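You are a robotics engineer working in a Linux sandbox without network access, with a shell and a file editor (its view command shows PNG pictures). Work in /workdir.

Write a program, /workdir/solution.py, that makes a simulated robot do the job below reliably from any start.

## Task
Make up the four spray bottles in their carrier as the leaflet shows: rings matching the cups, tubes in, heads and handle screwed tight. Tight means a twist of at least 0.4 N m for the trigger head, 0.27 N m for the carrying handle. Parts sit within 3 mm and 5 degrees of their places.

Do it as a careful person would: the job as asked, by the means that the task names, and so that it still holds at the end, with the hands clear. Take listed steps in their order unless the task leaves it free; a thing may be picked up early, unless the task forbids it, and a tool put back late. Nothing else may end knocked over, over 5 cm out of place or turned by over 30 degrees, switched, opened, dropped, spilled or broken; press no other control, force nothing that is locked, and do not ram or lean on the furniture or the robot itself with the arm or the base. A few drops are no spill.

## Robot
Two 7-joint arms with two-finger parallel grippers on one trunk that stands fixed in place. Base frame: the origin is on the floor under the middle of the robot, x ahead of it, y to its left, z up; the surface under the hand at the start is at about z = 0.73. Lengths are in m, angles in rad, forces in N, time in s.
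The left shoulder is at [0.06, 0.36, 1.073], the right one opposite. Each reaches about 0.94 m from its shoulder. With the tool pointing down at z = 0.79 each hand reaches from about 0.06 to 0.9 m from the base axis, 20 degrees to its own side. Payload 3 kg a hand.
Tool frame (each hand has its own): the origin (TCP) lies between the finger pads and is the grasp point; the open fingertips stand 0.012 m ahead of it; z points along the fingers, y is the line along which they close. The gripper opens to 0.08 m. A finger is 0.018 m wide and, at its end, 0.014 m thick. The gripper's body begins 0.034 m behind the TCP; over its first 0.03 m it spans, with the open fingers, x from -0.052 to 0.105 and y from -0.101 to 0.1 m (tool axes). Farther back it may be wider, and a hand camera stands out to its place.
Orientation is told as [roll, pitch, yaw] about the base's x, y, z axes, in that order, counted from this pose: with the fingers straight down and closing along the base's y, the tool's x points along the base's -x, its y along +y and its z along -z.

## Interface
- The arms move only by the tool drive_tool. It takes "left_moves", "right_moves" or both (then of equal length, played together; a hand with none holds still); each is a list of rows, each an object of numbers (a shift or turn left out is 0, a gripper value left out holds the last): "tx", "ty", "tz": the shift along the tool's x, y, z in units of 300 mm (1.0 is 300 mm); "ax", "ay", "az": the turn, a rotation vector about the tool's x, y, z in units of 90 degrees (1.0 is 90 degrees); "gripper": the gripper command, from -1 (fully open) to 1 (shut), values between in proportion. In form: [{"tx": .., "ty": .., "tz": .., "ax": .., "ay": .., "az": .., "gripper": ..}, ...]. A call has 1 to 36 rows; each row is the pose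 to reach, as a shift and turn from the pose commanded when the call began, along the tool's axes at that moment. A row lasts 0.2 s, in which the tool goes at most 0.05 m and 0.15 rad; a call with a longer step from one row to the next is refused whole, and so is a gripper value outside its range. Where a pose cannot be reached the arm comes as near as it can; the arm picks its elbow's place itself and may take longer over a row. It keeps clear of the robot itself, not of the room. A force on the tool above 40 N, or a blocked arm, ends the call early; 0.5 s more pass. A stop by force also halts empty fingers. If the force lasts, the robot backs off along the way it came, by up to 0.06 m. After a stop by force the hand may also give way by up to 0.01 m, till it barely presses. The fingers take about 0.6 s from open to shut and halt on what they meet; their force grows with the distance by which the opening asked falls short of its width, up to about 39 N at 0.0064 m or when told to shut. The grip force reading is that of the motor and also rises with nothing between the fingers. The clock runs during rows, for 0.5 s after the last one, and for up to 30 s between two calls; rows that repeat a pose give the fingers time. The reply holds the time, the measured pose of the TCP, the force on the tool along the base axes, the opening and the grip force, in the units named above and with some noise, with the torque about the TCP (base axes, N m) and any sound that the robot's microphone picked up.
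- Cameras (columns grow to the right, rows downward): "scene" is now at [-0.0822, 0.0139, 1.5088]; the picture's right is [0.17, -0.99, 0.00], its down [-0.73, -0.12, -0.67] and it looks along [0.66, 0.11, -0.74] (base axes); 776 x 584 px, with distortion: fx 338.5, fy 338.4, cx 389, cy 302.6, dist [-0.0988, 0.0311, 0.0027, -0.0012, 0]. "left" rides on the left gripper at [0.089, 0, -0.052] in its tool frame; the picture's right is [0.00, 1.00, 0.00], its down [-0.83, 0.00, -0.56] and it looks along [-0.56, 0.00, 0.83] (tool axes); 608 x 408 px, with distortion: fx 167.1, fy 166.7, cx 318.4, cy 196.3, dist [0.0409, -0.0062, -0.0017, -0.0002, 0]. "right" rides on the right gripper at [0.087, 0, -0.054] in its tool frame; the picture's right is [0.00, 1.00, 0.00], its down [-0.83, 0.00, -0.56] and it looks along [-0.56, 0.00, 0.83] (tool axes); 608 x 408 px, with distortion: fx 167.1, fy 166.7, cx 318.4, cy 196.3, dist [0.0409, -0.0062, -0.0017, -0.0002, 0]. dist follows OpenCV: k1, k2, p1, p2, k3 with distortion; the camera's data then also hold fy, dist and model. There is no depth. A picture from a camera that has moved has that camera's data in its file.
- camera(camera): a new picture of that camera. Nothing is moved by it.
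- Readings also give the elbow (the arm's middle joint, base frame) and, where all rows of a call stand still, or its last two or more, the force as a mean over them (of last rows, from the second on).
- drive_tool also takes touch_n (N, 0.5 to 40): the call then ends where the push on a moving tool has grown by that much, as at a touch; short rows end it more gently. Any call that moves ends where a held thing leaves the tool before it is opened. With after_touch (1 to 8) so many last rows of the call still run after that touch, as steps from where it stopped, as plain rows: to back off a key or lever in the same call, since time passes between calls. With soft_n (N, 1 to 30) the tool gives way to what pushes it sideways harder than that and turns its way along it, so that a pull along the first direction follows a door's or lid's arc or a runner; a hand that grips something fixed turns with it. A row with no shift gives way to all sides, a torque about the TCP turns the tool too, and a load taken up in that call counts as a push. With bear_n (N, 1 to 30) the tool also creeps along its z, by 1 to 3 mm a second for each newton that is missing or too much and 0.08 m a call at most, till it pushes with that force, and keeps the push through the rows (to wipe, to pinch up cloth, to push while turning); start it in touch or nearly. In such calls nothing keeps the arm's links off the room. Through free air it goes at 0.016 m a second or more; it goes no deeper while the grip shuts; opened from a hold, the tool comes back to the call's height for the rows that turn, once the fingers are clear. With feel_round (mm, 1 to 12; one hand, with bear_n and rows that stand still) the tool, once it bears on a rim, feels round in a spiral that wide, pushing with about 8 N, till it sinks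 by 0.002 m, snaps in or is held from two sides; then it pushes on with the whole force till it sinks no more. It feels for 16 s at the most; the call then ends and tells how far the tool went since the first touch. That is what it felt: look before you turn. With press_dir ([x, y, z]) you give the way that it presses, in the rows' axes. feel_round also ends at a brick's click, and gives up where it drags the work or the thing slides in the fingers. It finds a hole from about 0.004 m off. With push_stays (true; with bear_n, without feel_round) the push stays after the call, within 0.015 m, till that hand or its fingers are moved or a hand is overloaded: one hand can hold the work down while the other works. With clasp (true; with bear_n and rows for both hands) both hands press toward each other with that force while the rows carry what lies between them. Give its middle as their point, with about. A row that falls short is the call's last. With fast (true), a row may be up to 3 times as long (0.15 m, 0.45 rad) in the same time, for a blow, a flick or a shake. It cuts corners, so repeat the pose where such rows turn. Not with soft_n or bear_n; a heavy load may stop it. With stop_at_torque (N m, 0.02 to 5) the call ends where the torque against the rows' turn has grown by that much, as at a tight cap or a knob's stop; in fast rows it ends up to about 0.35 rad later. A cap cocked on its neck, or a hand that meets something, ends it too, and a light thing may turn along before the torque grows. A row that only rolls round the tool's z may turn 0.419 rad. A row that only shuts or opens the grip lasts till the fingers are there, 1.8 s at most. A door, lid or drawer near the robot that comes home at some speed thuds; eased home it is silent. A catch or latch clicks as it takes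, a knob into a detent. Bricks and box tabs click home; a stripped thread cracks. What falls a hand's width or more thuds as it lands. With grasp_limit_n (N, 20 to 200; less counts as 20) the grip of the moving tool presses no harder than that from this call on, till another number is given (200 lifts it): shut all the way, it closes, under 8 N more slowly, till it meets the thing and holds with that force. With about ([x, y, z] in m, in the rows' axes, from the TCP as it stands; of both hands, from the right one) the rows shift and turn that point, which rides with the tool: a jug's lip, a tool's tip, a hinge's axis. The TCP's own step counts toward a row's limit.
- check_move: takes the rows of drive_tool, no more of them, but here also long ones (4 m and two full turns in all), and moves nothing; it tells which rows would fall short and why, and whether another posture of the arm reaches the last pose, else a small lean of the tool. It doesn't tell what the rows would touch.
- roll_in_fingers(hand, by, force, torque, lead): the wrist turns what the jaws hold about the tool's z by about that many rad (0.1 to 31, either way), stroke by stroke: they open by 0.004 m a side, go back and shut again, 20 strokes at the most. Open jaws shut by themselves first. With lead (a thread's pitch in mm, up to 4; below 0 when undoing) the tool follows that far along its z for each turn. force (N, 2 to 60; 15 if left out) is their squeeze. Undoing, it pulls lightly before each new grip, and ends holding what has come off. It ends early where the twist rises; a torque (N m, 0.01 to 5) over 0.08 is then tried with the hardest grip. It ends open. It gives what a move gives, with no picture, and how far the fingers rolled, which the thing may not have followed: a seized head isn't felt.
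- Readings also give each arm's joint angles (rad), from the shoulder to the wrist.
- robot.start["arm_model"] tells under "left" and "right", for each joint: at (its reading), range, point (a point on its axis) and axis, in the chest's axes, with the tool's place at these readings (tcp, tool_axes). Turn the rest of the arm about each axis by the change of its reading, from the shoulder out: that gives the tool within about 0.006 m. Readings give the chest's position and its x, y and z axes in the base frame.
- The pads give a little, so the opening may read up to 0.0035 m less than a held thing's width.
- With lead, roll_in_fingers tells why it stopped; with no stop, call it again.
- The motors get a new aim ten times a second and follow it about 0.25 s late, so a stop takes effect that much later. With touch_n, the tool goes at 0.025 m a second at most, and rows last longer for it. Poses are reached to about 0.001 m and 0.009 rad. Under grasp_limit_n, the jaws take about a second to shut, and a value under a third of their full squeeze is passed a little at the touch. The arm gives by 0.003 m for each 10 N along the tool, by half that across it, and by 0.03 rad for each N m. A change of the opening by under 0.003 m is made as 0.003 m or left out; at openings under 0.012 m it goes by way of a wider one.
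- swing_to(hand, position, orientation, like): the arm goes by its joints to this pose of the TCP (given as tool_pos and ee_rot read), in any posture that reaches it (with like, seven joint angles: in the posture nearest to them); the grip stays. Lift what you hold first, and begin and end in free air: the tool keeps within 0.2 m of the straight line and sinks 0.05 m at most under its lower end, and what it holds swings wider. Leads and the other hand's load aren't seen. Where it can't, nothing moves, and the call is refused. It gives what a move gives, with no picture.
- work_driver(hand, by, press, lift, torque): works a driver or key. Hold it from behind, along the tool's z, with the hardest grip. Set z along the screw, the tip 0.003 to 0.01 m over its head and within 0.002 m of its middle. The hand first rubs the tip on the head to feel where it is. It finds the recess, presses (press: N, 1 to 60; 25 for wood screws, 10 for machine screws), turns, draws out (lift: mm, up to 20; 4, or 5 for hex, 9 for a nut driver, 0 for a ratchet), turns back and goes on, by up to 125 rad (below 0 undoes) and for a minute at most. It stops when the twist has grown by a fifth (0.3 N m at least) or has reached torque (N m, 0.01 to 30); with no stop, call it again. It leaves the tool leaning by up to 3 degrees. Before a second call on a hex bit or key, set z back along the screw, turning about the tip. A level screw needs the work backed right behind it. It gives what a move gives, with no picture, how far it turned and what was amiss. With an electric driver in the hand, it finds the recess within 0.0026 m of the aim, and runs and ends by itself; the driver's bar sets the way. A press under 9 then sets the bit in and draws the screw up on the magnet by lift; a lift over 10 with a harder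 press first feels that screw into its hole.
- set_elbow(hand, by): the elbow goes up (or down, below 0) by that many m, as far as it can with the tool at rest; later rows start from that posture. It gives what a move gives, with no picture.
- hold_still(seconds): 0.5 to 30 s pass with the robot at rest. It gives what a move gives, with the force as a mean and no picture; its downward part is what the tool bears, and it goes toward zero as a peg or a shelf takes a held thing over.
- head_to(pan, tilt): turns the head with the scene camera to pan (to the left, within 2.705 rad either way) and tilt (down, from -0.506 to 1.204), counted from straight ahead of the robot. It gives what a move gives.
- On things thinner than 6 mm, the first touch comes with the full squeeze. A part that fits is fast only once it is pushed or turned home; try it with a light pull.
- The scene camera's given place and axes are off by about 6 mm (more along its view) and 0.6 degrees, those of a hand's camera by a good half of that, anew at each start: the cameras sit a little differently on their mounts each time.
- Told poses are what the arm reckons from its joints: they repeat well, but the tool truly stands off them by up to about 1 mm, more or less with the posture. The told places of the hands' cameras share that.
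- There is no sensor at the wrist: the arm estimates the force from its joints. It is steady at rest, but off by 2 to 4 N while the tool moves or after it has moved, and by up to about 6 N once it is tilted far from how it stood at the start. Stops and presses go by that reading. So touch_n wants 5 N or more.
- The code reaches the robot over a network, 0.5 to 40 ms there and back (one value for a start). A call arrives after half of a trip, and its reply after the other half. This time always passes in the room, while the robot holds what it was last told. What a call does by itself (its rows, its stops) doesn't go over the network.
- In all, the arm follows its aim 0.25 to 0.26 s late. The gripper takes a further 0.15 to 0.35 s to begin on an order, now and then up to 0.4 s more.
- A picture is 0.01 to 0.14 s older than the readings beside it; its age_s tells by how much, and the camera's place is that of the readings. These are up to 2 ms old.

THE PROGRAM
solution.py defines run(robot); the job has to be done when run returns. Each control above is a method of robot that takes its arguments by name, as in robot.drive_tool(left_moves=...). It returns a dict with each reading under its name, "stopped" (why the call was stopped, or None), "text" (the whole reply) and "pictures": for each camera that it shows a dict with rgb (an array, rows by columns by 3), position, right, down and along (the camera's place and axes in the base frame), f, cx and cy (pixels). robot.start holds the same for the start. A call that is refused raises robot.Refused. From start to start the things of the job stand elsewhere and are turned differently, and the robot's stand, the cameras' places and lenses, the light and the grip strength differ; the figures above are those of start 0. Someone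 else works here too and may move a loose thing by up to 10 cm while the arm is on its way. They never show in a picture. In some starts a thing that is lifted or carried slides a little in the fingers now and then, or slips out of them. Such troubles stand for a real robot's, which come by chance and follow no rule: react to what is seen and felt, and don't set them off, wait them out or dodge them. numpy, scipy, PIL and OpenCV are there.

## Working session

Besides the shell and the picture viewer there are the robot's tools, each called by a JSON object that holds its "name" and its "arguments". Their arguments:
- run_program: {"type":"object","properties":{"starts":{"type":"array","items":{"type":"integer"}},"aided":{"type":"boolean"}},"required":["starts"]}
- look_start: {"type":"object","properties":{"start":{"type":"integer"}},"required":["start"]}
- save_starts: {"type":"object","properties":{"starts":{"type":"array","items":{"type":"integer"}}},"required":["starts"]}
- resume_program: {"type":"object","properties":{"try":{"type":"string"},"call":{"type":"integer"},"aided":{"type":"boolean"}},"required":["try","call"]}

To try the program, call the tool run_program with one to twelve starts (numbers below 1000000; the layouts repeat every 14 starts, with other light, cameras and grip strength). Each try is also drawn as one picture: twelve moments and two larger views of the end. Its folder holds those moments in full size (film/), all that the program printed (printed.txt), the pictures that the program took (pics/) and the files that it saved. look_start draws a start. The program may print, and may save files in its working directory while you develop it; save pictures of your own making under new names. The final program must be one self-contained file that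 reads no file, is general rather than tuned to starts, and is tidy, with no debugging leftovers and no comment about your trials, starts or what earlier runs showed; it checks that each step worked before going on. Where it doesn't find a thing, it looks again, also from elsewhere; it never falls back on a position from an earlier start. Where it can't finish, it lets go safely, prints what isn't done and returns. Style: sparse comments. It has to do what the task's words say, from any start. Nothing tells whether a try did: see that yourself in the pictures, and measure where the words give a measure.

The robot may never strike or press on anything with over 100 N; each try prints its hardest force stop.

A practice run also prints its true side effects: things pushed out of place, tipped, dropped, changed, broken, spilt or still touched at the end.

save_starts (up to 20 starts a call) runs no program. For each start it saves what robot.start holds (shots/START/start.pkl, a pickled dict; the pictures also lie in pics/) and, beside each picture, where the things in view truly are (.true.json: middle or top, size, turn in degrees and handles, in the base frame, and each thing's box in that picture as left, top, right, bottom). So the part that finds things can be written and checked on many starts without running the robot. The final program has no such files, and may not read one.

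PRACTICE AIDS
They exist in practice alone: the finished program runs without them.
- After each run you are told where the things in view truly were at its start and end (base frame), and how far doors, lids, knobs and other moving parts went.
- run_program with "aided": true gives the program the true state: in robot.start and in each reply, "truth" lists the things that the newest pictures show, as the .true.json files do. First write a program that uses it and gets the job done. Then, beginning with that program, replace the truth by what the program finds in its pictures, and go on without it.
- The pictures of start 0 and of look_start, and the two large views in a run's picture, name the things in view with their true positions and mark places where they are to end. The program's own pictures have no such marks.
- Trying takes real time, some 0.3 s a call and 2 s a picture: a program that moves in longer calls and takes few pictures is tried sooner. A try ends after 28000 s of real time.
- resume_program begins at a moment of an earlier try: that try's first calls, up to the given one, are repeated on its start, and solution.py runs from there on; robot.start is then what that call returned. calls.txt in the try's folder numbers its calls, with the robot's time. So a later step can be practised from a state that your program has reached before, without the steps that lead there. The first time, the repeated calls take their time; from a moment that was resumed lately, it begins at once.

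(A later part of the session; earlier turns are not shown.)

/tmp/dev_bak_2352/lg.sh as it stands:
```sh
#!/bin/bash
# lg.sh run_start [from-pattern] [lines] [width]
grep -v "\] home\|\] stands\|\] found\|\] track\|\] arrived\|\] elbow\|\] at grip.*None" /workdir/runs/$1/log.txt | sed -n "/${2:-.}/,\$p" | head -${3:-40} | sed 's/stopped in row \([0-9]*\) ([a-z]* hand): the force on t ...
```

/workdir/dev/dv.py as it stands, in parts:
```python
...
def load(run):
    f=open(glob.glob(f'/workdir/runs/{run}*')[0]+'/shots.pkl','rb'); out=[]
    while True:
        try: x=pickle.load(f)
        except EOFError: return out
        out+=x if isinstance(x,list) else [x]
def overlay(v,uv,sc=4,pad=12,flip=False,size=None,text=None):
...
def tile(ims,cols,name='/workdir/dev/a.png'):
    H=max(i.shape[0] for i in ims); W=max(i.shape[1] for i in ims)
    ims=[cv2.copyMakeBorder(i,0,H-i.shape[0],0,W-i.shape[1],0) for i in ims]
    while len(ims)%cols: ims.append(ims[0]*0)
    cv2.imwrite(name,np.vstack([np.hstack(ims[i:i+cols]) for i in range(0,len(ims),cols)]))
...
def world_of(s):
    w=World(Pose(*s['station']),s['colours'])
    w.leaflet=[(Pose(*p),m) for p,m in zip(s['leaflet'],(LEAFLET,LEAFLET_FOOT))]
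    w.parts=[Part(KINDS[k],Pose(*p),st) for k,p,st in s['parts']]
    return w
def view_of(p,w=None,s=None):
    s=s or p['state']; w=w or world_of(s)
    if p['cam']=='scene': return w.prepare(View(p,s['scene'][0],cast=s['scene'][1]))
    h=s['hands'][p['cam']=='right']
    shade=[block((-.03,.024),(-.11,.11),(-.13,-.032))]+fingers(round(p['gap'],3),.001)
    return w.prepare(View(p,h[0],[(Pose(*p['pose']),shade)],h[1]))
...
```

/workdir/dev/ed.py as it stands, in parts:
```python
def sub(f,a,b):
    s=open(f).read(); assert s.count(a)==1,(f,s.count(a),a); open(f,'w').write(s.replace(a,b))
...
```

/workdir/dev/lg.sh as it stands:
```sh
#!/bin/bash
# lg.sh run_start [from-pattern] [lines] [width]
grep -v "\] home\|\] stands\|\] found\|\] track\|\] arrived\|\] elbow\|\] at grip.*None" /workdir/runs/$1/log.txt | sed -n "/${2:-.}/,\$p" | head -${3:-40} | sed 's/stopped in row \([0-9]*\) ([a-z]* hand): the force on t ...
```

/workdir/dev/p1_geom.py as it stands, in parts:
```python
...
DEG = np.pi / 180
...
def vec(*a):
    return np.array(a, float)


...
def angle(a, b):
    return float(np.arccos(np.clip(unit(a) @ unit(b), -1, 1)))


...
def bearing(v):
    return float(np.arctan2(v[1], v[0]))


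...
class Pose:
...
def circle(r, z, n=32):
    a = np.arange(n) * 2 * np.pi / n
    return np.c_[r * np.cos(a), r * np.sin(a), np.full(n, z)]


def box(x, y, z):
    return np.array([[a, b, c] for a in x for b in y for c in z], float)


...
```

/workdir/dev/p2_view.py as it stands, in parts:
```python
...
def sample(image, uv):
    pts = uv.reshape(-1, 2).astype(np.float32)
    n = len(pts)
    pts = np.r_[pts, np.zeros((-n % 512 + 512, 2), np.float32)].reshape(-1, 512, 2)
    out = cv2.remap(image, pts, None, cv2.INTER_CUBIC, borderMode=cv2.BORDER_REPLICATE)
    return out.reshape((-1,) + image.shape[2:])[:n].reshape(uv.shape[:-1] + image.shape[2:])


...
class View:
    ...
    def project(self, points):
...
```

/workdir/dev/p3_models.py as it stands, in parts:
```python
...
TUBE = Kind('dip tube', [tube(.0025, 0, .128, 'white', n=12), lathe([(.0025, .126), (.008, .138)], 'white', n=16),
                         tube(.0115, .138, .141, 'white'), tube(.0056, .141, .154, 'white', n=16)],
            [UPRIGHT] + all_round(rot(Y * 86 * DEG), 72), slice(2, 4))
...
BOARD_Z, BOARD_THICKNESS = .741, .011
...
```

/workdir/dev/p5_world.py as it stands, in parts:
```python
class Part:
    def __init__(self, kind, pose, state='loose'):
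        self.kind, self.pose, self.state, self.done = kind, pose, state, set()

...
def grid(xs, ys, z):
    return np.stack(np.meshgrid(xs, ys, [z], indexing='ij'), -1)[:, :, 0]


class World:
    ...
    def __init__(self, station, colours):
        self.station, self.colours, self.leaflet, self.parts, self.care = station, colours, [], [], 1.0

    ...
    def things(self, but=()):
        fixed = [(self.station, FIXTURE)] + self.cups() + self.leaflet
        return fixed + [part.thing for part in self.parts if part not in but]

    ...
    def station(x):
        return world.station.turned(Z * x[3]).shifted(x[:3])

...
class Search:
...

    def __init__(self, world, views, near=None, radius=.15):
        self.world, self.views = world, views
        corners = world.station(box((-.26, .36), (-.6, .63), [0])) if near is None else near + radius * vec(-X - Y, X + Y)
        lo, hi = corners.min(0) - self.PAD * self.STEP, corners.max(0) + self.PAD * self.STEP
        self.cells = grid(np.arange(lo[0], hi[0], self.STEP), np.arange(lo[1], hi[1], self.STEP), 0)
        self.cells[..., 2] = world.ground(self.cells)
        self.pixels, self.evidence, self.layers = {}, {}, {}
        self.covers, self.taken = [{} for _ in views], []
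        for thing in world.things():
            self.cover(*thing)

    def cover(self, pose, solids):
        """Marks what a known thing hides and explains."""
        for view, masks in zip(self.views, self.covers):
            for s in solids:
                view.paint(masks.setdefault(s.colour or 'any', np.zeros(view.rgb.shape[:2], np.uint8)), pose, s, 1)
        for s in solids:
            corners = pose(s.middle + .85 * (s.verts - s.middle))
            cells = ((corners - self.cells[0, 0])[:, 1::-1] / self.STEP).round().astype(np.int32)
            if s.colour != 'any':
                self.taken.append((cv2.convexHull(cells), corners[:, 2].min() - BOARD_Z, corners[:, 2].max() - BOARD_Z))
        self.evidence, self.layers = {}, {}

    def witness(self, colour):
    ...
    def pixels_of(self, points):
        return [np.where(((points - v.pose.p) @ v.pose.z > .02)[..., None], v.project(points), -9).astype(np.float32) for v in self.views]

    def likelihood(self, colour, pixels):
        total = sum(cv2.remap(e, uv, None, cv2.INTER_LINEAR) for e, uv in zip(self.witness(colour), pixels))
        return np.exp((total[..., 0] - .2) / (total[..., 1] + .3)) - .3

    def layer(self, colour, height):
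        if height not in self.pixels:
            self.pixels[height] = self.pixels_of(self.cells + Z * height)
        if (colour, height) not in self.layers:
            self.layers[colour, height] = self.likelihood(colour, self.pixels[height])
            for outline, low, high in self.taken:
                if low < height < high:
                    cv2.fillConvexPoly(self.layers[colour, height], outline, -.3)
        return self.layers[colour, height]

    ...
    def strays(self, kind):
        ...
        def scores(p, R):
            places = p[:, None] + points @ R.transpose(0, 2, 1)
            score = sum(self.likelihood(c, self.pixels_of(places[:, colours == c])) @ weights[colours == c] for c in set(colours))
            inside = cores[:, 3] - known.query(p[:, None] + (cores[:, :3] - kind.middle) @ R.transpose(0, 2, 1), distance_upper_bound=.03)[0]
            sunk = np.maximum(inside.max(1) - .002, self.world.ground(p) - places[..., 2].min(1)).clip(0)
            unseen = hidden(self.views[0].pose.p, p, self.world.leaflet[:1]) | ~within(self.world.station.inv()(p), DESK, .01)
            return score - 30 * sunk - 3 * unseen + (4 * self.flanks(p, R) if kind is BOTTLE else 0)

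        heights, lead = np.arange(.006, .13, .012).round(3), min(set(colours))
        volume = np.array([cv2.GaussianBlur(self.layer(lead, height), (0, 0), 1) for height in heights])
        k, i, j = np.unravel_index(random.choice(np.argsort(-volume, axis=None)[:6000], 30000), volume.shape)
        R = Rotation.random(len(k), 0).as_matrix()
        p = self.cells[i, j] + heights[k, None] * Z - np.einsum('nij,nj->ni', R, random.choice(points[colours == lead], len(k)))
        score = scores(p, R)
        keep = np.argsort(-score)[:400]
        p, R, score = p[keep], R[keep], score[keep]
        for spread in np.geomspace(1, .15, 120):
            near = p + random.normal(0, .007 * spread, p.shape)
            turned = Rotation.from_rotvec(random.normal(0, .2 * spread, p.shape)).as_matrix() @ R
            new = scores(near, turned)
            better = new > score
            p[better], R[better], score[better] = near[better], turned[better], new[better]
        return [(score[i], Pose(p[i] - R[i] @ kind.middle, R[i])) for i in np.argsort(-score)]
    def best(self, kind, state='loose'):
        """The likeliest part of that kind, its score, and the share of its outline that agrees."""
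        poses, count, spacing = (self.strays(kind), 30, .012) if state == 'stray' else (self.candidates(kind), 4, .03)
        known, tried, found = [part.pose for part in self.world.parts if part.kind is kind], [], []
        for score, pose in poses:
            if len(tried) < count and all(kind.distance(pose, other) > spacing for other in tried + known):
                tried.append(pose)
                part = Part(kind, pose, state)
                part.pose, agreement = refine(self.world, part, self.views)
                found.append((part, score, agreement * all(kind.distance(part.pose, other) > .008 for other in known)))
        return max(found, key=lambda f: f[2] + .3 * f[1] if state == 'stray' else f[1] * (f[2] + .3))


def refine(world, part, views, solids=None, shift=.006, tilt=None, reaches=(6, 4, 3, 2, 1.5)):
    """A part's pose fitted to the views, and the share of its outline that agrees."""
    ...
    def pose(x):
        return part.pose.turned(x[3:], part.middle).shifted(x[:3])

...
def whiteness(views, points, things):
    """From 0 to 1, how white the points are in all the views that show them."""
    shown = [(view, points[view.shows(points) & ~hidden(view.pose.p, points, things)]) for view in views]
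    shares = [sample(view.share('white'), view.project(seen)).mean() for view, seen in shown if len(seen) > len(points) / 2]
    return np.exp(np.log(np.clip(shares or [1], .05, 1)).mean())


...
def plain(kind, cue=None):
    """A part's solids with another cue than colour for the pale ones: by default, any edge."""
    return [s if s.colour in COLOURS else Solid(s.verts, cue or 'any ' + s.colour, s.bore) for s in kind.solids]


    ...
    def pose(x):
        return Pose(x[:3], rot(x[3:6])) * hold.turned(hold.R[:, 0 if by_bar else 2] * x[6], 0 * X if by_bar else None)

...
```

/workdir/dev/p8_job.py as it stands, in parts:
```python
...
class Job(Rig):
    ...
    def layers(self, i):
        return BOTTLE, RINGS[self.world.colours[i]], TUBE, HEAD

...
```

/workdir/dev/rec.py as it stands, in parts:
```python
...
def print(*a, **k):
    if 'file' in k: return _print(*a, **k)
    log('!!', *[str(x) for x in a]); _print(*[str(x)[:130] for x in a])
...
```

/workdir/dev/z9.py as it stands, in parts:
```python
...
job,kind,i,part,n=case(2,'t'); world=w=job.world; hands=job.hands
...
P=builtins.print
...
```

```bash
cd /workdir/dev; cat ed.py; cat > e3.py <<'E'
from ed import *
f='p5_world.py'
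sub(f,"""                self.taken.append((cv2.convexHull(cells), corners[:, 2].min() - BOARD_Z, corners[:, 2].max() - BOARD_Z))
        self.evidence, self.layers = {}, {}
""","""                self.taken.append((cv2.convexHull(cells), corners[:, 2].min() - BOARD_Z, corners[:, 2].max() - BOARD_Z))
""")
sub(f,"""            self.pixels[height] = self.pixels_of(self.cells + Z * height)
        if (colour, height) not in self.layers:
            self.layers[colour, height] = self.likelihood(colour, self.pixels[height])
""","""            self.pixels[height] = self.pixels_of(cv2.resize(self.cells, None, fx=1 / 3, fy=1 / 3) + Z * height)
        if (colour, height) not in self.layers:
            self.layers[colour, height] = self.likelihood(colour, (cv2.resize(uv, self.cells.shape[1::-1]) for uv in self.pixels[height]))
""")
sub(f,"""        return [np.where(((points - v.pose.p) @ v.pose.z > .02)[..., None], v.project(points), -9).astype(np.float32) for v in self.views]
""","""        return [np.where(((points - v.pose.p) @ v.pose.z > .02)[..., None], v.project(points), -1e7).astype(np.float32) for v in self.views]
""")
sub(f,"""        poses, count, spacing = (self.strays""","""        self.evidence, self.layers = {}, {}
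        poses, count, spacing = (self.strays""")
sub(f,"""    def __init__(self, world, views, near=None, radius=.15):
        self.world, self.views = world, views
        corners = world.station(box((-.26, .36), (-.6, .63), [0])) if near is None else near + radius * vec(-X - Y, X + Y)
        lo, hi = corners.min(0) - self.PAD * self.STEP, corners.max(0) + self.PAD * self.STEP
        self.cells = grid(np.arange(lo[0], hi[0], self.STEP), np.arange(lo[1], hi[1], self.STEP), 0)
""","""    def __init__(self, world, views):
        self.world, self.views = world, views
        corners = world.station(box((-.26, .36), (-.6, .63), [0]))
        lo, counts = corners.min(0) - self.PAD * self.STEP, 3 * ((np.ptp(corners, axis=0) / self.STEP + 2 * self.PAD) // 3 + 1)
        self.cells = grid(*(lo[i] + self.STEP * np.arange(counts[i]) for i in (0, 1)), 0)
""")
E
python3 e3.py; python3 m1.py
```

```text
def sub(f,a,b):
    s=open(f).read(); assert s.count(a)==1,(f,s.count(a),a); open(f,'w').write(s.replace(a,b))
def between(f,a,b,new):
    s=open(f).read(); i=s.index(a); j=s.index(b,i); open(f,'w').write(s[:i]+new+s[j:])
base 88
loaded 111 ['l', 'l', 'l', 'r', 'r', 'r', 's', 'l', 'l', 'l', 'l', 'r', 'r', 'r', 's', 'l', 'l', 'l', 'r', 'r', 'r', 's', 'l', 'l', 'l', 'r', 'r', 'r', 's', 'l']
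first 166 186
views 21 268 288
search 286 288
handle (0.48161646723747253, 0.8062678062678063) 578 578 3.764503002166748 15 12 (297, 501, 3)
dip tube (0.4989456534385681, 0.4809322033898305) 579 579 7.105200290679932 12 16 (297, 501, 3)
trigger head (0.6982316374778748, 0.813441483198146) 651 651 11.015398263931274 17 19 (297, 501, 3)
red ring (0.23296549916267395, 0.0) 634 651 11.191522598266602 2 19 (297, 501, 3)
bottle (0.6141214370727539, 0.1885073580939033) 713 713 14.956021308898926 18 19 (297, 501, 3)
668
dip tube (np.float64(0.9391077744209653), 0.4835164835164835) 697 849 24.282227754592896
bottle (np.float64(1.4666827293209939), 0.45930232558139533) 712 884 34.59619331359863
trigger head (np.float64(0.6916710406665018), 0.28869047619047616) 678 884 44.57288956642151
```

```bash
cd /workdir/dev; cat > e3.py <<'E'
from ed import *
f='p5_world.py'
sub(f,"""        score = scores(p, R)
        keep""","""        score = np.concatenate(list(map(scores, np.split(p, 10), np.split(R, 10))))
        keep""")
E
python3 e3.py; for d in ../runs/0{1[5-9],2[0-5]}*; do echo "$(basename $d) steps=$(grep -c '=== step' $d/log.txt) $(grep 'SLIP' $d/log.txt | sed 's/.* t\([0-9]*\)\] SLIP \([a-z]* [a-z]*\).*/t\1:\2/' | tr '\n' ';')"; done
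```

```text
015_start1 steps= 
016_start1 steps= 
017_start1 steps= 
018_start0 steps= 
018_start2 steps= 
018_start3 steps= 
019_start19 steps= 
019_start20 steps= 
019_start22 steps= 
019_start24 steps= 
019_start26 steps= 
019_start27 steps= 
020_start1 steps= 
021_start10 steps=17 t135:bottle ;
021_start11 steps=12 
021_start4 steps=12 
021_start7 steps=0 
021_start8 steps=3 
021_start9 steps=11 t84:bottle ;t289:green ring;
022_start3 steps=0 
022_start8 steps=10 t472:handle ;
023_start3 steps=3 
023_start8 steps=2 
024_start0 steps=39 
024_start2 steps=12 t93:bottle ;
024_start3 steps=17 t246:bottle ;
024_start5 steps=8 t740:bottle ;
024_start8 steps=33 t262:red ring;
024_start9 steps=21 t125:bottle ;
025_start30 steps=35 
025_start31 steps=21 
025_start33 steps=31 
025_start35 steps=35 t307:green ring;
025_start37 steps=32 t111:bottle ;t206:bottle ;t370:yellow ring;
025_start41 steps=31 t440:dip tube;grep: ../runs/015_start1/log.txt: No such file or directory
grep: ../runs/015_start1/log.txt: No such file or directory
grep: ../runs/016_start1/log.txt: No such file or directory
grep: ../runs/016_start1/log.txt: No such file or directory
grep: ../runs/017_start1/log.txt: No such file or directory
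grep: ../runs/017_start1/log.txt: No such file or directory
grep: ../runs/018_start0/log.txt: No such file or directory
grep: ../runs/018_start0/log.txt: No such file or directory
grep: ../runs/018_start2/log.txt: No such file or directory
grep: ../runs/018_start2/log.txt: No such file or directory
grep: ../runs/018_start3/log.txt: No such file or directory
grep: ../runs/018_start3/log.txt: No such file or directory
grep: ../runs/019_start19/log.txt: No such file or directory
grep: ../runs/019_start19/log.txt: No such file or directory
grep: ../runs/019_start20/log.txt: No such file or directory
grep: ../runs/019_start20/log.txt: No such file or directory
grep: ../runs/019_start22/log.txt: No such file or directory
grep: ../runs/019_start22/log.txt: No such file or directory
grep: ../runs/019_start24/log.txt: No such file or directory
grep: ../runs/019_start24/log.txt: No such file or directory
grep: ../runs/019_start26/log.txt: No such file or directory
grep: ../runs/019_start26/log.txt: No such file or directory
grep: ../runs/019_start27/log.txt: No such file or directory
grep: ../runs/019_start27/log.txt: No such file or directory
grep: ../runs/020_start1/log.txt: No such file or directory
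grep: ../runs/020_start1/log.txt: No such file or directory
```

```bash
cd /workdir/dev; cat xforce.py; ./lg.sh 027_start52 "t320.*SLIP" 75 170
```

```text
_follow=Rig.follow; SEEN={}; RNG=np.random.default_rng(int(time.time()*1e3)%100000+os.getpid())
def _f(self,hand,steps,gap):
    if hand.load and TAG[0] in ('fit dip tube 0','fit dip tube 2','fit trigger head 1','fit handle 0') and TAG[0] not in SEEN and TAG[0][4:-2]==hand.load.kind.name:
        SEEN[TAG[0]]=0
        if TAG[0]=='fit dip tube 2':
            goal=Pose(self.world.station([-.08,.26,.17]),hand.pose.R); Rig.follow=_follow
            if hand.side=='right' and goal.p[1]>.15: goal.p[1]=.15; goal.p[0]-=.05
            try: self.travel(hand,goal,hand.joints); hand.drive([goal,goal.turned(X*.1),goal.turned(X*.2)])
            finally: Rig.follow=_f
        else: _follow(self,hand,steps[:max(2,int(len(steps)*RNG.uniform(.15,.7)))],gap)
        log('FORCED',self.world.station.inv()(hand.pose.p))
        hand.grip(hand.taken.grip.width+(.03 if hand.load.kind is HEAD else .016)); hand.grip(0); self.check(hand)
    return _follow(self,hand,steps,gap)
Rig.follow=_f
_fit=Job.fit
def fit_(self,kind,i):
    if TAG[0] in SEEN:
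        SEEN[TAG[0]]+=1
        if SEEN[TAG[0]]>4:
            print('SKIPPED',TAG[0]); p=Part(kind,self.seat(kind,i).pose,'fitted'); p.done={'run_down','tighten','aim_nozzle','screw_handle'}
            if kind is HEAD: p.pose.R=rot(Z*np.sign(CUP_PLACES[i][1])*np.pi/2)
            self.world.parts=[q for q in self.world.parts if q.kind is not kind or q.state not in ('stray','loose') or kind is HEAD and q.state=='loose']+[p]; return
    return _fit(self,kind,i)
fit_.__name__='fit'; Job.fit=fit_
_cp=Job.choose_pick
def _choose(self,parts,seat):
    down=[p for p in parts if p.kind is TUBE and p.state!='home']
    return _cp(self,down or parts,seat)
Job.choose_pick=_choose
p39 t320] SLIP dip tube [ .718 -.1538 1.0438] .0 None
p39 t320] !! fit: dip tube at the blue cup: the dip tube slipped out of the fingers
p39 t324] route 0 18 []
p39 t326] route 0 17 []
p40 t328] route 0 13 []
p41 t330] route 0 14 []
p42 t333] route 0 14 []
p42 t335] route 0 20 []
p43 t337] route 0 16 []
p44 t340] route 0 11 []
p45 t341] route 0 13 []
p46 t343] === step 9 fit dip tube 0 cpu 47 wall 623
p46 t343] shift dip tube [.4127 .2743 .7435]
p46 t343] route 0 31 []
p47 t374] confirm dip tube [ .6615 -.1492 .7511] [ .0001 .0023 -.0038] [.2128 .1483 .2707] .8932
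p47 t374] room -.0037
p47 t374] !! fit: dip tube at the blue cup: the dip tube lies otherwise than it seemed
p47 t374] route 0 31 []
p47 t379] route 0 17 []
p48 t381] route 0 13 []
p49 t383] route 0 14 []
p50 t385] route 0 14 []
p50 t387] route 0 20 []
p51 t390] route 0 16 []
p52 t392] route 0 11 []
p53 t394] route 0 13 []
p54 t396] === step 10 fit dip tube 0 cpu 76 wall 719
p54 t396] shift dip tube [.4127 .2743 .7435]
p54 t396] route 0 31 []
p55 t428] confirm dip tube [ .6612 -.149 .7503] [ .0003 .0005 -.0038] [.4642 .3357 1.7543] .8968
p55 t428] room -.0036
p55 t428] !! fit: dip tube at the blue cup: the dip tube lies otherwise than it seemed
p55 t428] route 0 31 []
p55 t432] route 0 17 []
p56 t435] route 0 13 []
p57 t437] route 0 14 []
p58 t439] route 0 14 []
p58 t441] route 0 20 []
p59 t443] route 0 16 []
p60 t446] route 0 11 []
p61 t448] route 0 13 []
p62 t450] === step 11 fit dip tube 0 cpu 106 wall 828
p62 t450] shift dip tube [.4127 .2743 .7435]
p62 t450] route 0 31 []
p63 t480] confirm dip tube [ .6561 -.1398 .7504] [ .0003 -.001 -.0021] [ .0853 -.0703 1.9866] .8434
p63 t480] room .0002
p63 t485] gap .0031 .004
p63 t486] route 0 None None
p63 t486] route 1 None None
p63 t486] route 2 None None
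p63 t486] route 3 None None
p63 t486] route 4 60 []
p64 t501] hold dip tube [.0003 .0003 .0006] [-.0787 -.0058 .1193] .9231
p64 t508] pick dip tube left [.4895 .2743 .7489] -70 .01 .9671 1.0
p64 t508] route 0 46 []
p64 t513] route 0 29 []
p65 t517] confirm dip tube [.4912 .2711 .7479] [ .0017 -.0033 -.001 ] [ .0219 -.1628 -1.1708] .7076
p66 t518] confirm dip tube [.4912 .2715 .7471] [ .0001 .0004 -.0007] [ .002 -.0235 -.0748] .671
p66 t518] room -.0002
p66 t524] gap .0 .01
p66 t524] !! fit: dip tube at the blue cup: the fingers did not close on the dip tube as expected
p66 t527] route 0 None None
p66 t527] route 1 None None
p66 t527] route 2 22 []
p67 t530] route 0 13 []
p68 t532] route 0 14 []
p69 t534] route 0 14 []
p69 t536] route 0 20 []
p70 t539] route 0 16 []
p71 t541] route 0 11 []
p72 t543] route 0 13 []
p73 t546] === step 12 fit dip tube 0 cpu 133 wall 957
p73 t546] pick dip tube left [.4781 .271 .7509] -70 .01 1.9902 1.0
p73 t546] route 0 29 []
p74 t566] confirm dip tube [.4786 .2715 .7488] [ .0005 .0004 -.0021] [-.0104 -.3372 .0666] .8565
```

```bash
cd /workdir/dev; cat > m2.py <<'E'
from dv import *
run,a,b=sys.argv[1],int(sys.argv[2]),int(sys.argv[3])
sh=load(run)
for i in range(a,b):
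    p=sh[i]
    ts=[t for t in (p['truth'] or []) if 'tube' in t.get('name','') ]
    if i==a: print(ts[:1])
    est=[(np.round(Pose(*P)(TUBE.middle),4),np.round(P[1][:,2],2),st) for k,P,st in p['state']['parts'] if k=='dip tube' and st!='home' and st!='fitted']
    print(i,p['cam'],round(p['t']),[(t['name'][-3:],t.get('middle') or t.get('top'),t.get('turn')) for t in ts if (t.get('middle') or t.get('top'))[2]<.8],est)
E
python3 m2.py 027_start52 60 76 | cut -c1-420
```

```text
[{'name': 'dip tube', 'centre': [0.662, -0.149, 0.752], 'size': [0.023, 0.023, 0.154], 'yaw': 22.0, 'tilt': 84, 'foot_top_z': [0.727, 0.776]}]Traceback (most recent call last):
  File "/workdir/dev/m2.py", line 9, in <module>
    print(i,p['cam'],round(p['t']),[(t['name'][-3:],t.get('middle') or t.get('top'),t.get('turn')) for t in ts if (t.get('middle') or t.get('top'))[2]<.8],est)
                                                                                                                  ~~~~~~~~~~~~~~~~~~~~~~~~~~~~~~~~~^^^
TypeError: 'NoneType' object is not subscriptable
```

```bash
cd /workdir/dev; cat > m2.py <<'E'
from dv import *
run=sys.argv[1]
sh=load(run)
for i in map(int,sys.argv[2].split(',')):
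    p=sh[i]
    ts=[t for t in (p['truth'] or []) if 'tube' in t.get('name','') and t['tilt']>20 ] if p['truth'] and all('tilt' in t for t in p['truth'] if 'tube' in t['name']) else [t for t in (p['truth'] or []) if 'tube' in t['name'] and t.get('tilt',0)>20]
    est=[(np.round(Pose(*P)(TUBE.middle),4),round(bearing(P[1][:,2])/DEG),round(angle(P[1][:,2],Z)/DEG),st) for k,P,st in p['state']['parts'] if k=='dip tube' and st!='home' and st!='fitted']
    print(i,p['cam'],round(p['t']),[(t['centre'],t['yaw'],t['tilt']) for t in ts],est, p.get('pose',[0])[0])
E
python3 m2.py 027_start52 46,54,62,63,64,65,66,67,72,73,74 | cut -c1-420;  ./lg.sh 027_start52 "t566.*confirm" 12 170
```

```text
46 right 374 [([0.662, -0.149, 0.752], 22.0, 84)] [(array([ 0.6613, -0.1515,  0.7548]), 121, 85, 'stray')] [ 0.6906 -0.1966  0.8201]
54 right 428 [([0.662, -0.149, 0.752], 22.0, 84)] [(array([ 0.6609, -0.1495,  0.7541]), 120, 85, 'stray')] [ 0.6892 -0.1944  0.8204]
62 right 480 [([0.662, -0.149, 0.752], 22.0, 84)] [(array([ 0.6559, -0.1387,  0.7525]), 119, 88, 'stray')] [ 0.677  -0.1826  0.8194]
63 right 501 [([0.479, 0.275, 0.803], -105.0, 82)] [] [0.4379 0.2744 0.8095]
64 left 517 [([0.479, 0.273, 0.748], -97.0, 86)] [(array([0.4895, 0.2743, 0.7489]), 0, 86, 'loose')] [0.5853 0.2743 0.815 ]
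65 left 518 [([0.479, 0.273, 0.748], -97.0, 86)] [(array([0.4912, 0.2711, 0.7479]), -1, 86, 'loose')] [0.5863 0.2693 0.8137]
66 left 530 [([0.479, 0.273, 0.748], -97.0, 86)] [(array([0.4912, 0.2715, 0.7471]), -1, 86, 'loose')] [0.4463 0.1736 1.033 ]
67 left 532 [([0.479, 0.273, 0.748], -97.0, 86)] [(array([0.4912, 0.2715, 0.7471]), -1, 86, 'loose')] [0.6474 0.2357 1.0332]
72 scene 546 [([0.479, 0.273, 0.748], -97.0, 86)] [(array([0.4912, 0.2715, 0.7471]), -1, 86, 'loose')] 0
73 left 566 [([0.479, 0.273, 0.748], -97.0, 86)] [(array([0.4781, 0.271 , 0.7509]), -1, 86, 'stray')] [0.575  0.2662 0.8185]
74 left 581 [] [] [0.7002 0.0372 1.0767]
p74 t566] confirm dip tube [.4786 .2715 .7488] [ .0005 .0004 -.0021] [-.0104 -.3372 .0666] .8565
p74 t566] room .0015
p74 t571] gap .0099 .01
p74 t572] route 0 29 [28]
p75 t581] hold dip tube [-.0007 .0006 .0015] [-.2535 .0606 .3891] .8873
p75 t581] marks [. . .] .0
p75 t592] insert .0005 [-. .0002 .0005] [-2.9 .6 -.9] touch 4
p76 t595] confirm dip tube [.6906 .0067 .8365] [-.0003 -.0004 .0005] [ .0644 -.0039 .1116] .3865
p76 t595] === step 13 fit dip tube 1 cpu 134 wall 1020
p76 t595] pick dip tube right [ .7284 -.2977 .8189] 0 .01 .0218 1.0
p76 t595] route 0 25 []
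p76 t600] route 0 20 [19]
```

```bash
cd /workdir/dev; for s in 43 48 53 54; do echo "== $s"; grep -v "route\|arrived\|stands\|at grip.*None\|marks" ../runs/027_start$s/log.txt | sed -n '/FORCED/,/step.*trigger head 0/p' | grep -v "insert\|=== step" | sed 's/stopped in row \([0-9]*\) ([a-z]* hand): the force on the tool changed.*/touch \1/; s/  */ /g; s/\(room [-0-9.]*\).*/\1/; s/\([ []-\?\)0\./\1./g; s/^.[0-9]* //' | grep "tube\|!!\|room -\|gap .00[0-8]\|gap .0 " | grep -v "found.* loose.* \.[0-3][0-9]*$" | cut -c1-130 | head -48; done
```

```text
== 43
p67 t450] SLIP dip tube [ .7262 -.1099 .9896] .0 None
p67 t450] !! fit: dip tube at the blue cup: the dip tube slipped out of the fingers
p74 t474] found dip tube stray [.7565 .172 .7433] [-.0341 .9983 .0471] .8508 .6506
p74 t474] !! fit: dip tube at the blue cup: no hand can take one
p81 t522] found dip tube stray [.7731 .1976 .8058] [ .5851 .0966 -.8052] .8599 .4788
p88 t558] found dip tube stray [.7828 .2062 .8189] [ .7352 .3162 -.5995] .8768 .4884
p95 t603] found dip tube loose [ .8117 -.1469 .7442] [-.8857 .4638 .0213] .4991 .49
p95 t603] !! fit: dip tube at the blue cup: no hand can take one
p102 t651] found dip tube stray [.7764 .1988 .7978] [ .5752 .0966 -.8123] .8637 .5111
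p102 t651] shift dip tube [.4314 .4249 .7435]
p103 t676] confirm dip tube [.7779 .1978 .7997] [ .0015 -.0011 .0019] [.1277 .0282 1.4386] .1836
p103 t676] !! fit: dip tube at the blue cup: the dip tube is not where it should be
p110 t695] found dip tube stray [.8232 .2254 .7837] [-.8461 -.2509 .4702] .8448 .5
p110 t695] pick dip tube left [.8232 .2254 .7837] 52 .01 .4949 1.0
p111 t716] confirm dip tube [.8222 .2267 .785 ] [-.001 .0014 .0013] [-.0458 .1035 -1.4348] .3881
p111 t721] gap .0 .01
p111 t721] !! fit: dip tube at the blue cup: the fingers did not close on the dip tube as expected
p118 t743] found dip tube stray [.7677 .1871 .805 ] [ .4942 .1823 -.85 ] .8328 .5185
p118 t743] !! SKIPPED fit dip tube 0
p118 t743] pick dip tube right [ .7288 -.2505 .8186] 0 .01 .0137 1.0
p119 t762] confirm dip tube [ .7291 -.2496 .8186] [ .0003 .001 -. ] [-.0123 .0402 .5397] .582
p120 t774] hold dip tube [-.001 -.0019 .0014] [.7051 .3648 .0312] .7874
p121 t790] confirm dip tube [.6928 .0027 .8356] [-.0013 -.0014 -.0001] [ .0097 -.0825 .646 ] .5914
p121 t790] pick dip tube right [ .7297 -.1973 .8188] 0 .01 .009 1.0
p122 t792] confirm dip tube [ .7298 -.1963 .8185] [ .0001 .001 -.0002] [ .0087 -.0173 .1463] .6613
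p122 t809] SLIP dip tube [.51 .1498 .9107] .0 None
p122 t809] !! fit: dip tube at the red cup: the dip tube slipped out of the fingers
p129 t834] found dip tube loose [.5046 .0952 .7494] [-.0576 -.9969 .054 ] .5317 .7077
p129 t834] shift dip tube [.4274 .4196 .7435]
p130 t866] confirm dip tube [.5028 .0918 .7495] [-.0019 -.0034 .0001] [ .9636 -.0497 -.1024] .8768
p130 t866] room -.0026
p130 t866] !! fit: dip tube at the red cup: the dip tube lies otherwise than it seemed
p137 t887] found dip tube loose [.5047 .095 .7493] [-.0553 -.9967 .0598] .5316 .6618
p137 t887] shift dip tube [.4274 .4196 .7435]
p138 t920] confirm dip tube [.5038 .0945 .7488] [-.0009 -.0005 -.0005] [-.103 -.0114 -.2367] .921
p138 t920] room -.0006
p138 t925] gap .0032 .004
p139 t930] hold dip tube [.0004 .0002 .001 ] [-.0818 -.1359 -.0131] .9663
p139 t937] pick dip tube left [.4903 .3755 .7489] -70 .01 .9082 .4
p140 t944] confirm dip tube [.4893 .3746 .7487] [-.001 -.0009 -.0002] [ .1838 .2569 -.5161] .8631
p141 t958] hold dip tube [-.0012 . .0001] [-.1561 .14 .3395] .875
p142 t972] confirm dip tube [.5863 .1062 .8357] [-.0007 -.0005 -.0003] [ .0964 -.0384 .016 ] .5736
p142 t972] pick dip tube right [ .7295 -.3067 .8187] 0 .01 .009 1.0
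p143 t979] confirm dip tube [ .7304 -.3065 .8185] [ .0009 .0001 -.0002] [ .0452 .0065 -.1059] .675
p144 t990] hold dip tube [-.0017 -.0004 .0014] [ .1246 -.1022 .0057] .9213
p145 t1004] confirm dip tube [.5865 .0027 .8357] [ .0002 -.0014 -.0002] [ .0465 .0632 -.5573] .1388
p145 t1004] !! fit: dip tube at the yellow cup: the dip tube is not where it should be
== 48
p47 t366] SLIP dip tube [ .6697 -.1494 1.0789] .0 None
p47 t366] !! fit: dip tube at the blue cup: the dip tube slipped out of the fingers
p54 t389] found dip tube stray [ .5841 -.1073 .75 ] [-.9161 .3954 .0667] .8539 .869
p54 t389] push dip tube left [ .5626 -.0784 .758 ] [ .5157 .3837 -.766 ] [ .5984 -.1265 .758 ]
p54 t434] !! fit: dip tube at the blue cup: it had to be pushed clear first
p61 t456] found dip tube stray [ .5759 -.1381 .75 ] [-.9901 .1254 .0629] .9079 .8862
p61 t456] shift dip tube [.401 .3082 .7435]
p62 t488] confirm dip tube [ .5754 -.1375 .7487] [-.0005 .0006 -.0014] [.0994 .3507 .2826] .8766
p62 t488] room -.0001
p62 t493] gap .0036 .004
p63 t505] hold dip tube [-.0014 -.0005 -.0015] [ .2528 -.0434 -.0773] .8191
p63 t512] pick dip tube left [.4394 .3747 .7489] -70 .01 1.0388 1.0
p64 t520] confirm dip tube [.4407 .377 .7488] [ .0013 .0023 -.0001] [ .1245 -.0449 -.3868] .9273
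p65 t535] hold dip tube [ .0002 -.0048 -.0013] [ .5784 .1495 -1.4163] .8667
p66 t550] confirm dip tube [.6417 .1079 .8364] [-.0008 -.0002 .0004] [ .0304 -.0073 -.1242] .5033
p66 t550] pick dip tube right [ .6796 -.3078 .8185] 0 .01 .0068 1.0
p67 t558] confirm dip tube [ .6804 -.3069 .8182] [ .0009 .0009 -.0002] [ .0832 .0833 -.7404] .6804
p68 t568] hold dip tube [ .0024 -.0008 .0002] [.2328 1.2192 .0454] .8852
p69 t583] confirm dip tube [.6415 .0015 .8359] [ .0006 -.0005 -. ] [ .0319 -.0211 .8575] .6017
p69 t583] pick dip tube right [ .6793 -.1973 .8187] 0 .01 .0166 1.0
p70 t585] confirm dip tube [ .6801 -.1969 .8185] [ .0008 .0004 -.0002] [ .0168 -.0193 .1587] .7
p70 t601] SLIP dip tube [.4595 .1496 .9112] .0 None
p70 t601] !! fit: dip tube at the red cup: the dip tube slipped out of the fingers
p77 t626] found dip tube loose [.4522 .0928 .7501] [-.053 -.9967 .0619] .6317 .8015
p77 t626] shift dip tube [.401 .4413 .7435]
p78 t661] confirm dip tube [.4512 .0925 .7496] [-.001 -.0003 -.0006] [ .964 -.0255 -.0652] .925
p78 t661] room -.0009
p78 t661] !! fit: dip tube at the red cup: the dip tube lies otherwise than it seemed
p85 t682] found dip tube loose [.4521 .0929 .7504] [-.0526 -.9972 .0527] .631 .797
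p85 t682] shift dip tube [.401 .4413 .7435]
p86 t716] confirm dip tube [.4517 .091 .7503] [-.0004 -.0019 -.0001] [ 1.3197 -.0858 -.3044] .8497
p86 t716] room -.0032
p86 t716] !! fit: dip tube at the red cup: the dip tube lies otherwise than it seemed
p93 t737] found dip tube loose [.4521 .0921 .7502] [-.0516 -.9964 .0676] .6009 .7775
p93 t737] shift dip tube [.401 .4413 .7435]
p94 t769] confirm dip tube [.4516 .0929 .7493] [-.0004 .0008 -.0009] [ .9252 -.0203 -.2138] .9291
p94 t769] room -.0001
p94 t774] gap .003 .004
p95 t778] hold dip tube [.0002 .0008 .0016] [-.3498 .023 -.0811] .884
p95 t785] pick dip tube left [.4394 .3747 .7489] -70 .01 .9762 .4
p96 t792] confirm dip tube [.4391 .3742 .7487] [-.0003 -.0006 -.0001] [-.0091 -.0133 -.5601] .9374
p97 t803] hold dip tube [ .0001 .0005 -.0017] [.1026 .1735 .4777] .8762
p98 t817] confirm dip tube [.5374 .1091 .8361] [-.0002 .0011 .0005] [ .0402 -.005 -.3681] .5
p98 t817] pick dip tube right [ .6801 -.1434 .8193] 0 .01 .0171 1.0
p99 t824] confirm dip tube [ .6816 -.144 .8192] [ .0016 -.0006 -.0001] [.075 .0506 .2612] .6721
p100 t834] hold dip tube [-.0016 -.0001 .003 ] [.0821 .0056 .0347] .9194
p101 t850] confirm dip tube [.5378 .0031 .8357] [-.0004 -.0013 -.0001] [ .0243 .0352 -.0361] .199
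p101 t850] !! fit: dip tube at the yellow cup: the dip tube is not where it should be
== 53
p39 t322] SLIP dip tube [ .7266 -.2125 .9866] .0 None
p39 t322] !! fit: dip tube at the blue cup: the dip tube slipped out of the fingers
p46 t344] found dip tube stray [ .7348 -.1981 .7466] [-.6835 .7233 .098 ] .8185 .7416
p46 t344] !! fit: dip tube at the blue cup: no hand can take one
p53 t392] found dip tube stray [ .7351 -.198 .7474] [ .6689 -.7378 -.0906] .81 .8446
p53 t392] shift dip tube [.4147 .2765 .7435]
p54 t423] confirm dip tube [ .7357 -.1966 .7464] [ .0006 .0014 -.001 ] [-.9108 -.6947 .6385] .668
p54 t423] room -.0012
p54 t423] !! fit: dip tube at the blue cup: the dip tube lies otherwise than it seemed
p61 t446] found dip tube stray [ .735 -.1985 .7466] [-.6707 .7336 .1095] .832 .7558
p61 t446] shift dip tube [.4326 .3259 .7435]
p62 t478] confirm dip tube [ .7362 -.1973 .746 ] [ .0012 .0012 -.0006] [-.4585 -.3353 .5204] .5673
p62 t483] gap .0037 .004
p63 t496] hold dip tube [.0011 .0009 .0024] [-.0206 .1156 .2812] .7429
p63 t503] pick dip tube left [.4915 .2765 .7489] -70 .01 .903 .4
p64 t512] confirm dip tube [.4934 .2733 .7489] [ .0019 -.0032 -. ] [.1214 .1416 .1536] .749
p64 t516] gap .0 .01
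p64 t516] !! fit: dip tube at the blue cup: the fingers did not close on the dip tube as expected
p71 t538] found dip tube loose [.4705 .2347 .7466] [-.969 .2471 .0061] .5342 .9284
p71 t538] pick dip tube left [.4705 .2347 .7466] -70 .01 2.4045 1.0
p72 t555] confirm dip tube [.4703 .2349 .7443] [-.0002 .0002 -.0023] [-.0074 -.1588 .1069] .9135
p72 t555] room -.0003
p73 t570] hold dip tube [.0001 .0009 .0005] [-.2162 .1484 .4033] .8476
p74 t585] confirm dip tube [.6908 .0063 .8359] [-.001 -.0001 .0001] [-.0068 .0103 -.1489] .3778
p74 t585] pick dip tube right [ .7289 -.2974 .8189] 0 .01 .0202 1.0
p75 t594] confirm dip tube [ .7298 -.2969 .8188] [ .0009 .0005 -.0001] [ .0864 .145 -.3638] .5339
p76 t604] hold dip tube [-.0016 -.001 .0012] [.3964 .2349 .023 ] .7983
p77 t620] confirm dip tube [ .6928 -.0962 .8359] [-.0018 -.0002 -.0001] [ .0133 -.0395 .5444] .7403
p77 t620] pick dip tube right [ .7284 -.351 .8185] 0 .01 .0212 1.0
p78 t623] confirm dip tube [ .729 -.3491 .8184] [ .0005 .0019 -.0001] [ .0311 .0532 -.4574] .8273
p78 t641] SLIP dip tube [.512 .1502 .9108] .0 None
p78 t641] !! fit: dip tube at the red cup: the dip tube slipped out of the fingers
p85 t665] found dip tube loose [.4682 .1034 .7479] [-.4202 -.9052 .0629] .6425 .7379
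p85 t665] pick dip tube right [.4682 .1034 .7479] 86 .01 .9907 1.0
p86 t687] confirm dip tube [.4694 .1042 .7479] [ .0012 .0008 -. ] [ .0532 -.0408 -.0995] .9045
p87 t700] hold dip tube [-.002 -.0001 .0009] [-.0241 .0195 .0356] .7576
p88 t716] confirm dip tube [.5877 .0087 .8352] [ .0005 -. -.0004] [ .0578 .0381 -1.209 ] .75
p88 t716] pick dip tube right [ .7287 -.4075 .8185] 0 .01 .0037 1.0
p89 t721] confirm dip tube [ .7307 -.4062 .8184] [ .002 .0013 -.0001] [ .0868 .0386 -.2095] .873
p90 t731] hold dip tube [-.0005 -.0006 .0014] [ .2515 .2366 -.075 ] .9068
p91 t747] confirm dip tube [ .5899 -.0952 .8356] [-.0009 -.0005 -.0001] [ .0299 -.04 .2889] .7404
p100 t996] !! fit: trigger head at the green cup: the trigger head slipped out of the fingers
p129 t1760] !! fit: handle: the handle slipped out of the fingers
p147 t2167] !! done
== 54
p40 t331] SLIP dip tube [ .6686 -.2046 1.043 ] .0 None
p40 t331] !! fit: dip tube at the blue cup: the dip tube slipped out of the fingers
p47 t354] found dip tube stray [ .7231 -.1153 .7655] [-.3717 .7381 .563 ] .7063 .5222
p47 t354] pick dip tube left [ .7231 -.1153 .7655] 36 .01 1.2244 1.0
p48 t377] confirm dip tube [ .7233 -.1168 .768 ] [ .0002 -.0016 .0025] [.5575 .2178 2.3191] .364
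p49 t378] confirm dip tube [ .7244 -.1194 .7687] [ .0011 -.0026 .0007] [.4185 .1982 1.9931] .4145
p49 t383] gap .0 .01
p49 t383] !! fit: dip tube at the blue cup: the fingers did not close on the dip tube as expected
p56 t404] found dip tube stray [ .6918 -.2429 .7471] [-.4034 .912 .0742] .6882 .8246
p56 t404] !! fit: dip tube at the blue cup: no hand can take one
p63 t451] found dip tube stray [ .6983 -.2569 .7455] [ .3615 -.9323 -.0102] .7055 .8725
p63 t451] !! fit: dip tube at the blue cup: no hand can take one
p70 t499] found dip tube stray [ .8146 -.2055 .8623] [ .5318 -.8136 -.235 ] .7205 .6286
p70 t499] shift dip tube [.3825 .1853 .7435]
p71 t523] confirm dip tube [ .8138 -.2048 .8613] [-.0009 .0008 -.001 ] [ .2263 .1947 -9.3423] .25
p71 t523] !! fit: dip tube at the blue cup: the dip tube is not where it should be
p78 t544] found dip tube stray [ .7027 -.1932 .7956] [-.4508 -.3924 .8017] .7165 .5749
p78 t544] !! SKIPPED fit dip tube 0
p78 t544] pick dip tube right [ .6818 -.347 .8177] 0 .01 .0197 1.0
p79 t564] confirm dip tube [ .6802 -.3469 .8177] [-.0016 .0001 -.0001] [ .1953 .139 -1.5905] .6361
p80 t573] hold dip tube [-.0007 .0001 -.0001] [.0459 .3253 .0113] .7863
p81 t589] confirm dip tube [ .6424 -.1479 .8359] [-.0008 -.0014 -. ] [ .052 -.0439 .0201] .7427
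p81 t589] pick dip tube right [ .6814 -.4017 .8179] 0 .01 .0234 1.0
p82 t592] confirm dip tube [ .6801 -.4012 .8179] [-.0013 .0005 . ] [ .2387 .1564 -.8438] .6321
p82 t609] SLIP dip tube [.4584 .1502 .9111] .0 None
p82 t609] !! fit: dip tube at the red cup: the dip tube slipped out of the fingers
p89 t633] found dip tube loose [.4666 .0959 .7495] [ .0842 -.9945 .0628] .6859 .8439
p89 t633] pick dip tube right [.4666 .0959 .7495] 86 .01 .8394 1.0
p90 t655] confirm dip tube [.4666 .0955 .7494] [-. -.0004 -.0001] [-.037 .0023 -.141 ] .7868
p91 t668] hold dip tube [-.0022 .0004 .0016] [-.0081 .0523 -.1025] .7857
p92 t683] confirm dip tube [ .5375 -.0419 .8354] [ .0019 -.0036 . ] [ .1112 .0382 -.0257] .725
p92 t683] pick dip tube right [ .6806 -.4571 .818 ] 0 .01 .0042 1.0
p93 t688] confirm dip tube [ .6799 -.4562 .8178] [-.0007 .0009 -.0002] [ .1717 .0421 -.0966] .8417
p94 t698] hold dip tube [ . -.0005 .0004] [ .1807 .6136 -.0342] .9138
p95 t714] confirm dip tube [ .5376 -.1467 .836 ] [-.0003 . -.0001] [ .0186 -.035 -.6148] .756
p103 t940] !! fit: trigger head at the green cup: the trigger head slipped out of the fingers
p111 t1003] gap .0071 .005
p140 t1823] !! fit: handle: the handle slipped out of the fingers
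p148 t1889] !! fit: handle: the fingers met something on their way to the handle
p167 t2316] !! done
```

```bash
cd /workdir/dev; cat > m3.py <<'E'
from dv import *
ims=[]
for run,i in (('027_start43',144),('027_start48',100),('027_start53',73),('027_start52',75),('027_start48',97),('027_start43',141)):
    sh=load(run); p=sh[i]; w=world_of(p['state']); v=view_of(p,w); part=w.parts[-1]
    r=[refine(w,part,[v],s[TUBE.top],.004,.03,(10,7,5,3,2,1.5)) for s in (TUBE.solids,plain(TUBE))]
    pose=r[0][0] if r[0][1]>.5 else r[1][0]
    pts=pose(np.r_[circle(.002, .154, 6), circle(.0085, .141, 12)])
    print(run,part.kind.name,[round(x[1],2) for x in r],whiteness([v],pts,w.things([part])+[(pose,TUBE.solids[3:])]), sample(v.rgb,v.project(pts)).round().astype(int)[::3].tolist())
    ims.append(overlay(v,v.project(pts),size=300,pad=22))
tile(ims,3)
E
python3 m3.py
```

```text
027_start43 dip tube [0.3, 0.7] 0.27754456 [[85, 81, 75], [82, 80, 74], [81, 80, 74], [114, 112, 111], [66, 65, 62], [51, 50, 46]]
027_start48 dip tube [0.44, 0.8] 0.31991905 [[86, 86, 79], [86, 84, 80], [88, 86, 81], [105, 103, 103], [83, 82, 78], [53, 53, 48]]
027_start53 dip tube [0.0, 0.76] 1.0 [[134, 131, 125], [185, 181, 181], [90, 91, 87], [112, 108, 105], [137, 136, 138], [149, 147, 144]]
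027_start52 dip tube [0.18, 0.6] 1.0 [[151, 148, 150], [217, 216, 227], [70, 72, 75], [119, 115, 111], [184, 184, 197], [144, 138, 131]]
027_start48 dip tube [0.23, 0.77] 1.0 [[146, 144, 140], [251, 247, 249], [84, 78, 72], [128, 114, 105], [226, 220, 219], [128, 123, 118]]
027_start43 dip tube [0.26, 0.89] 1.0 [[111, 107, 100], [110, 107, 101], [78, 72, 68], [110, 100, 90], [105, 97, 92], [110, 104, 99]]
```

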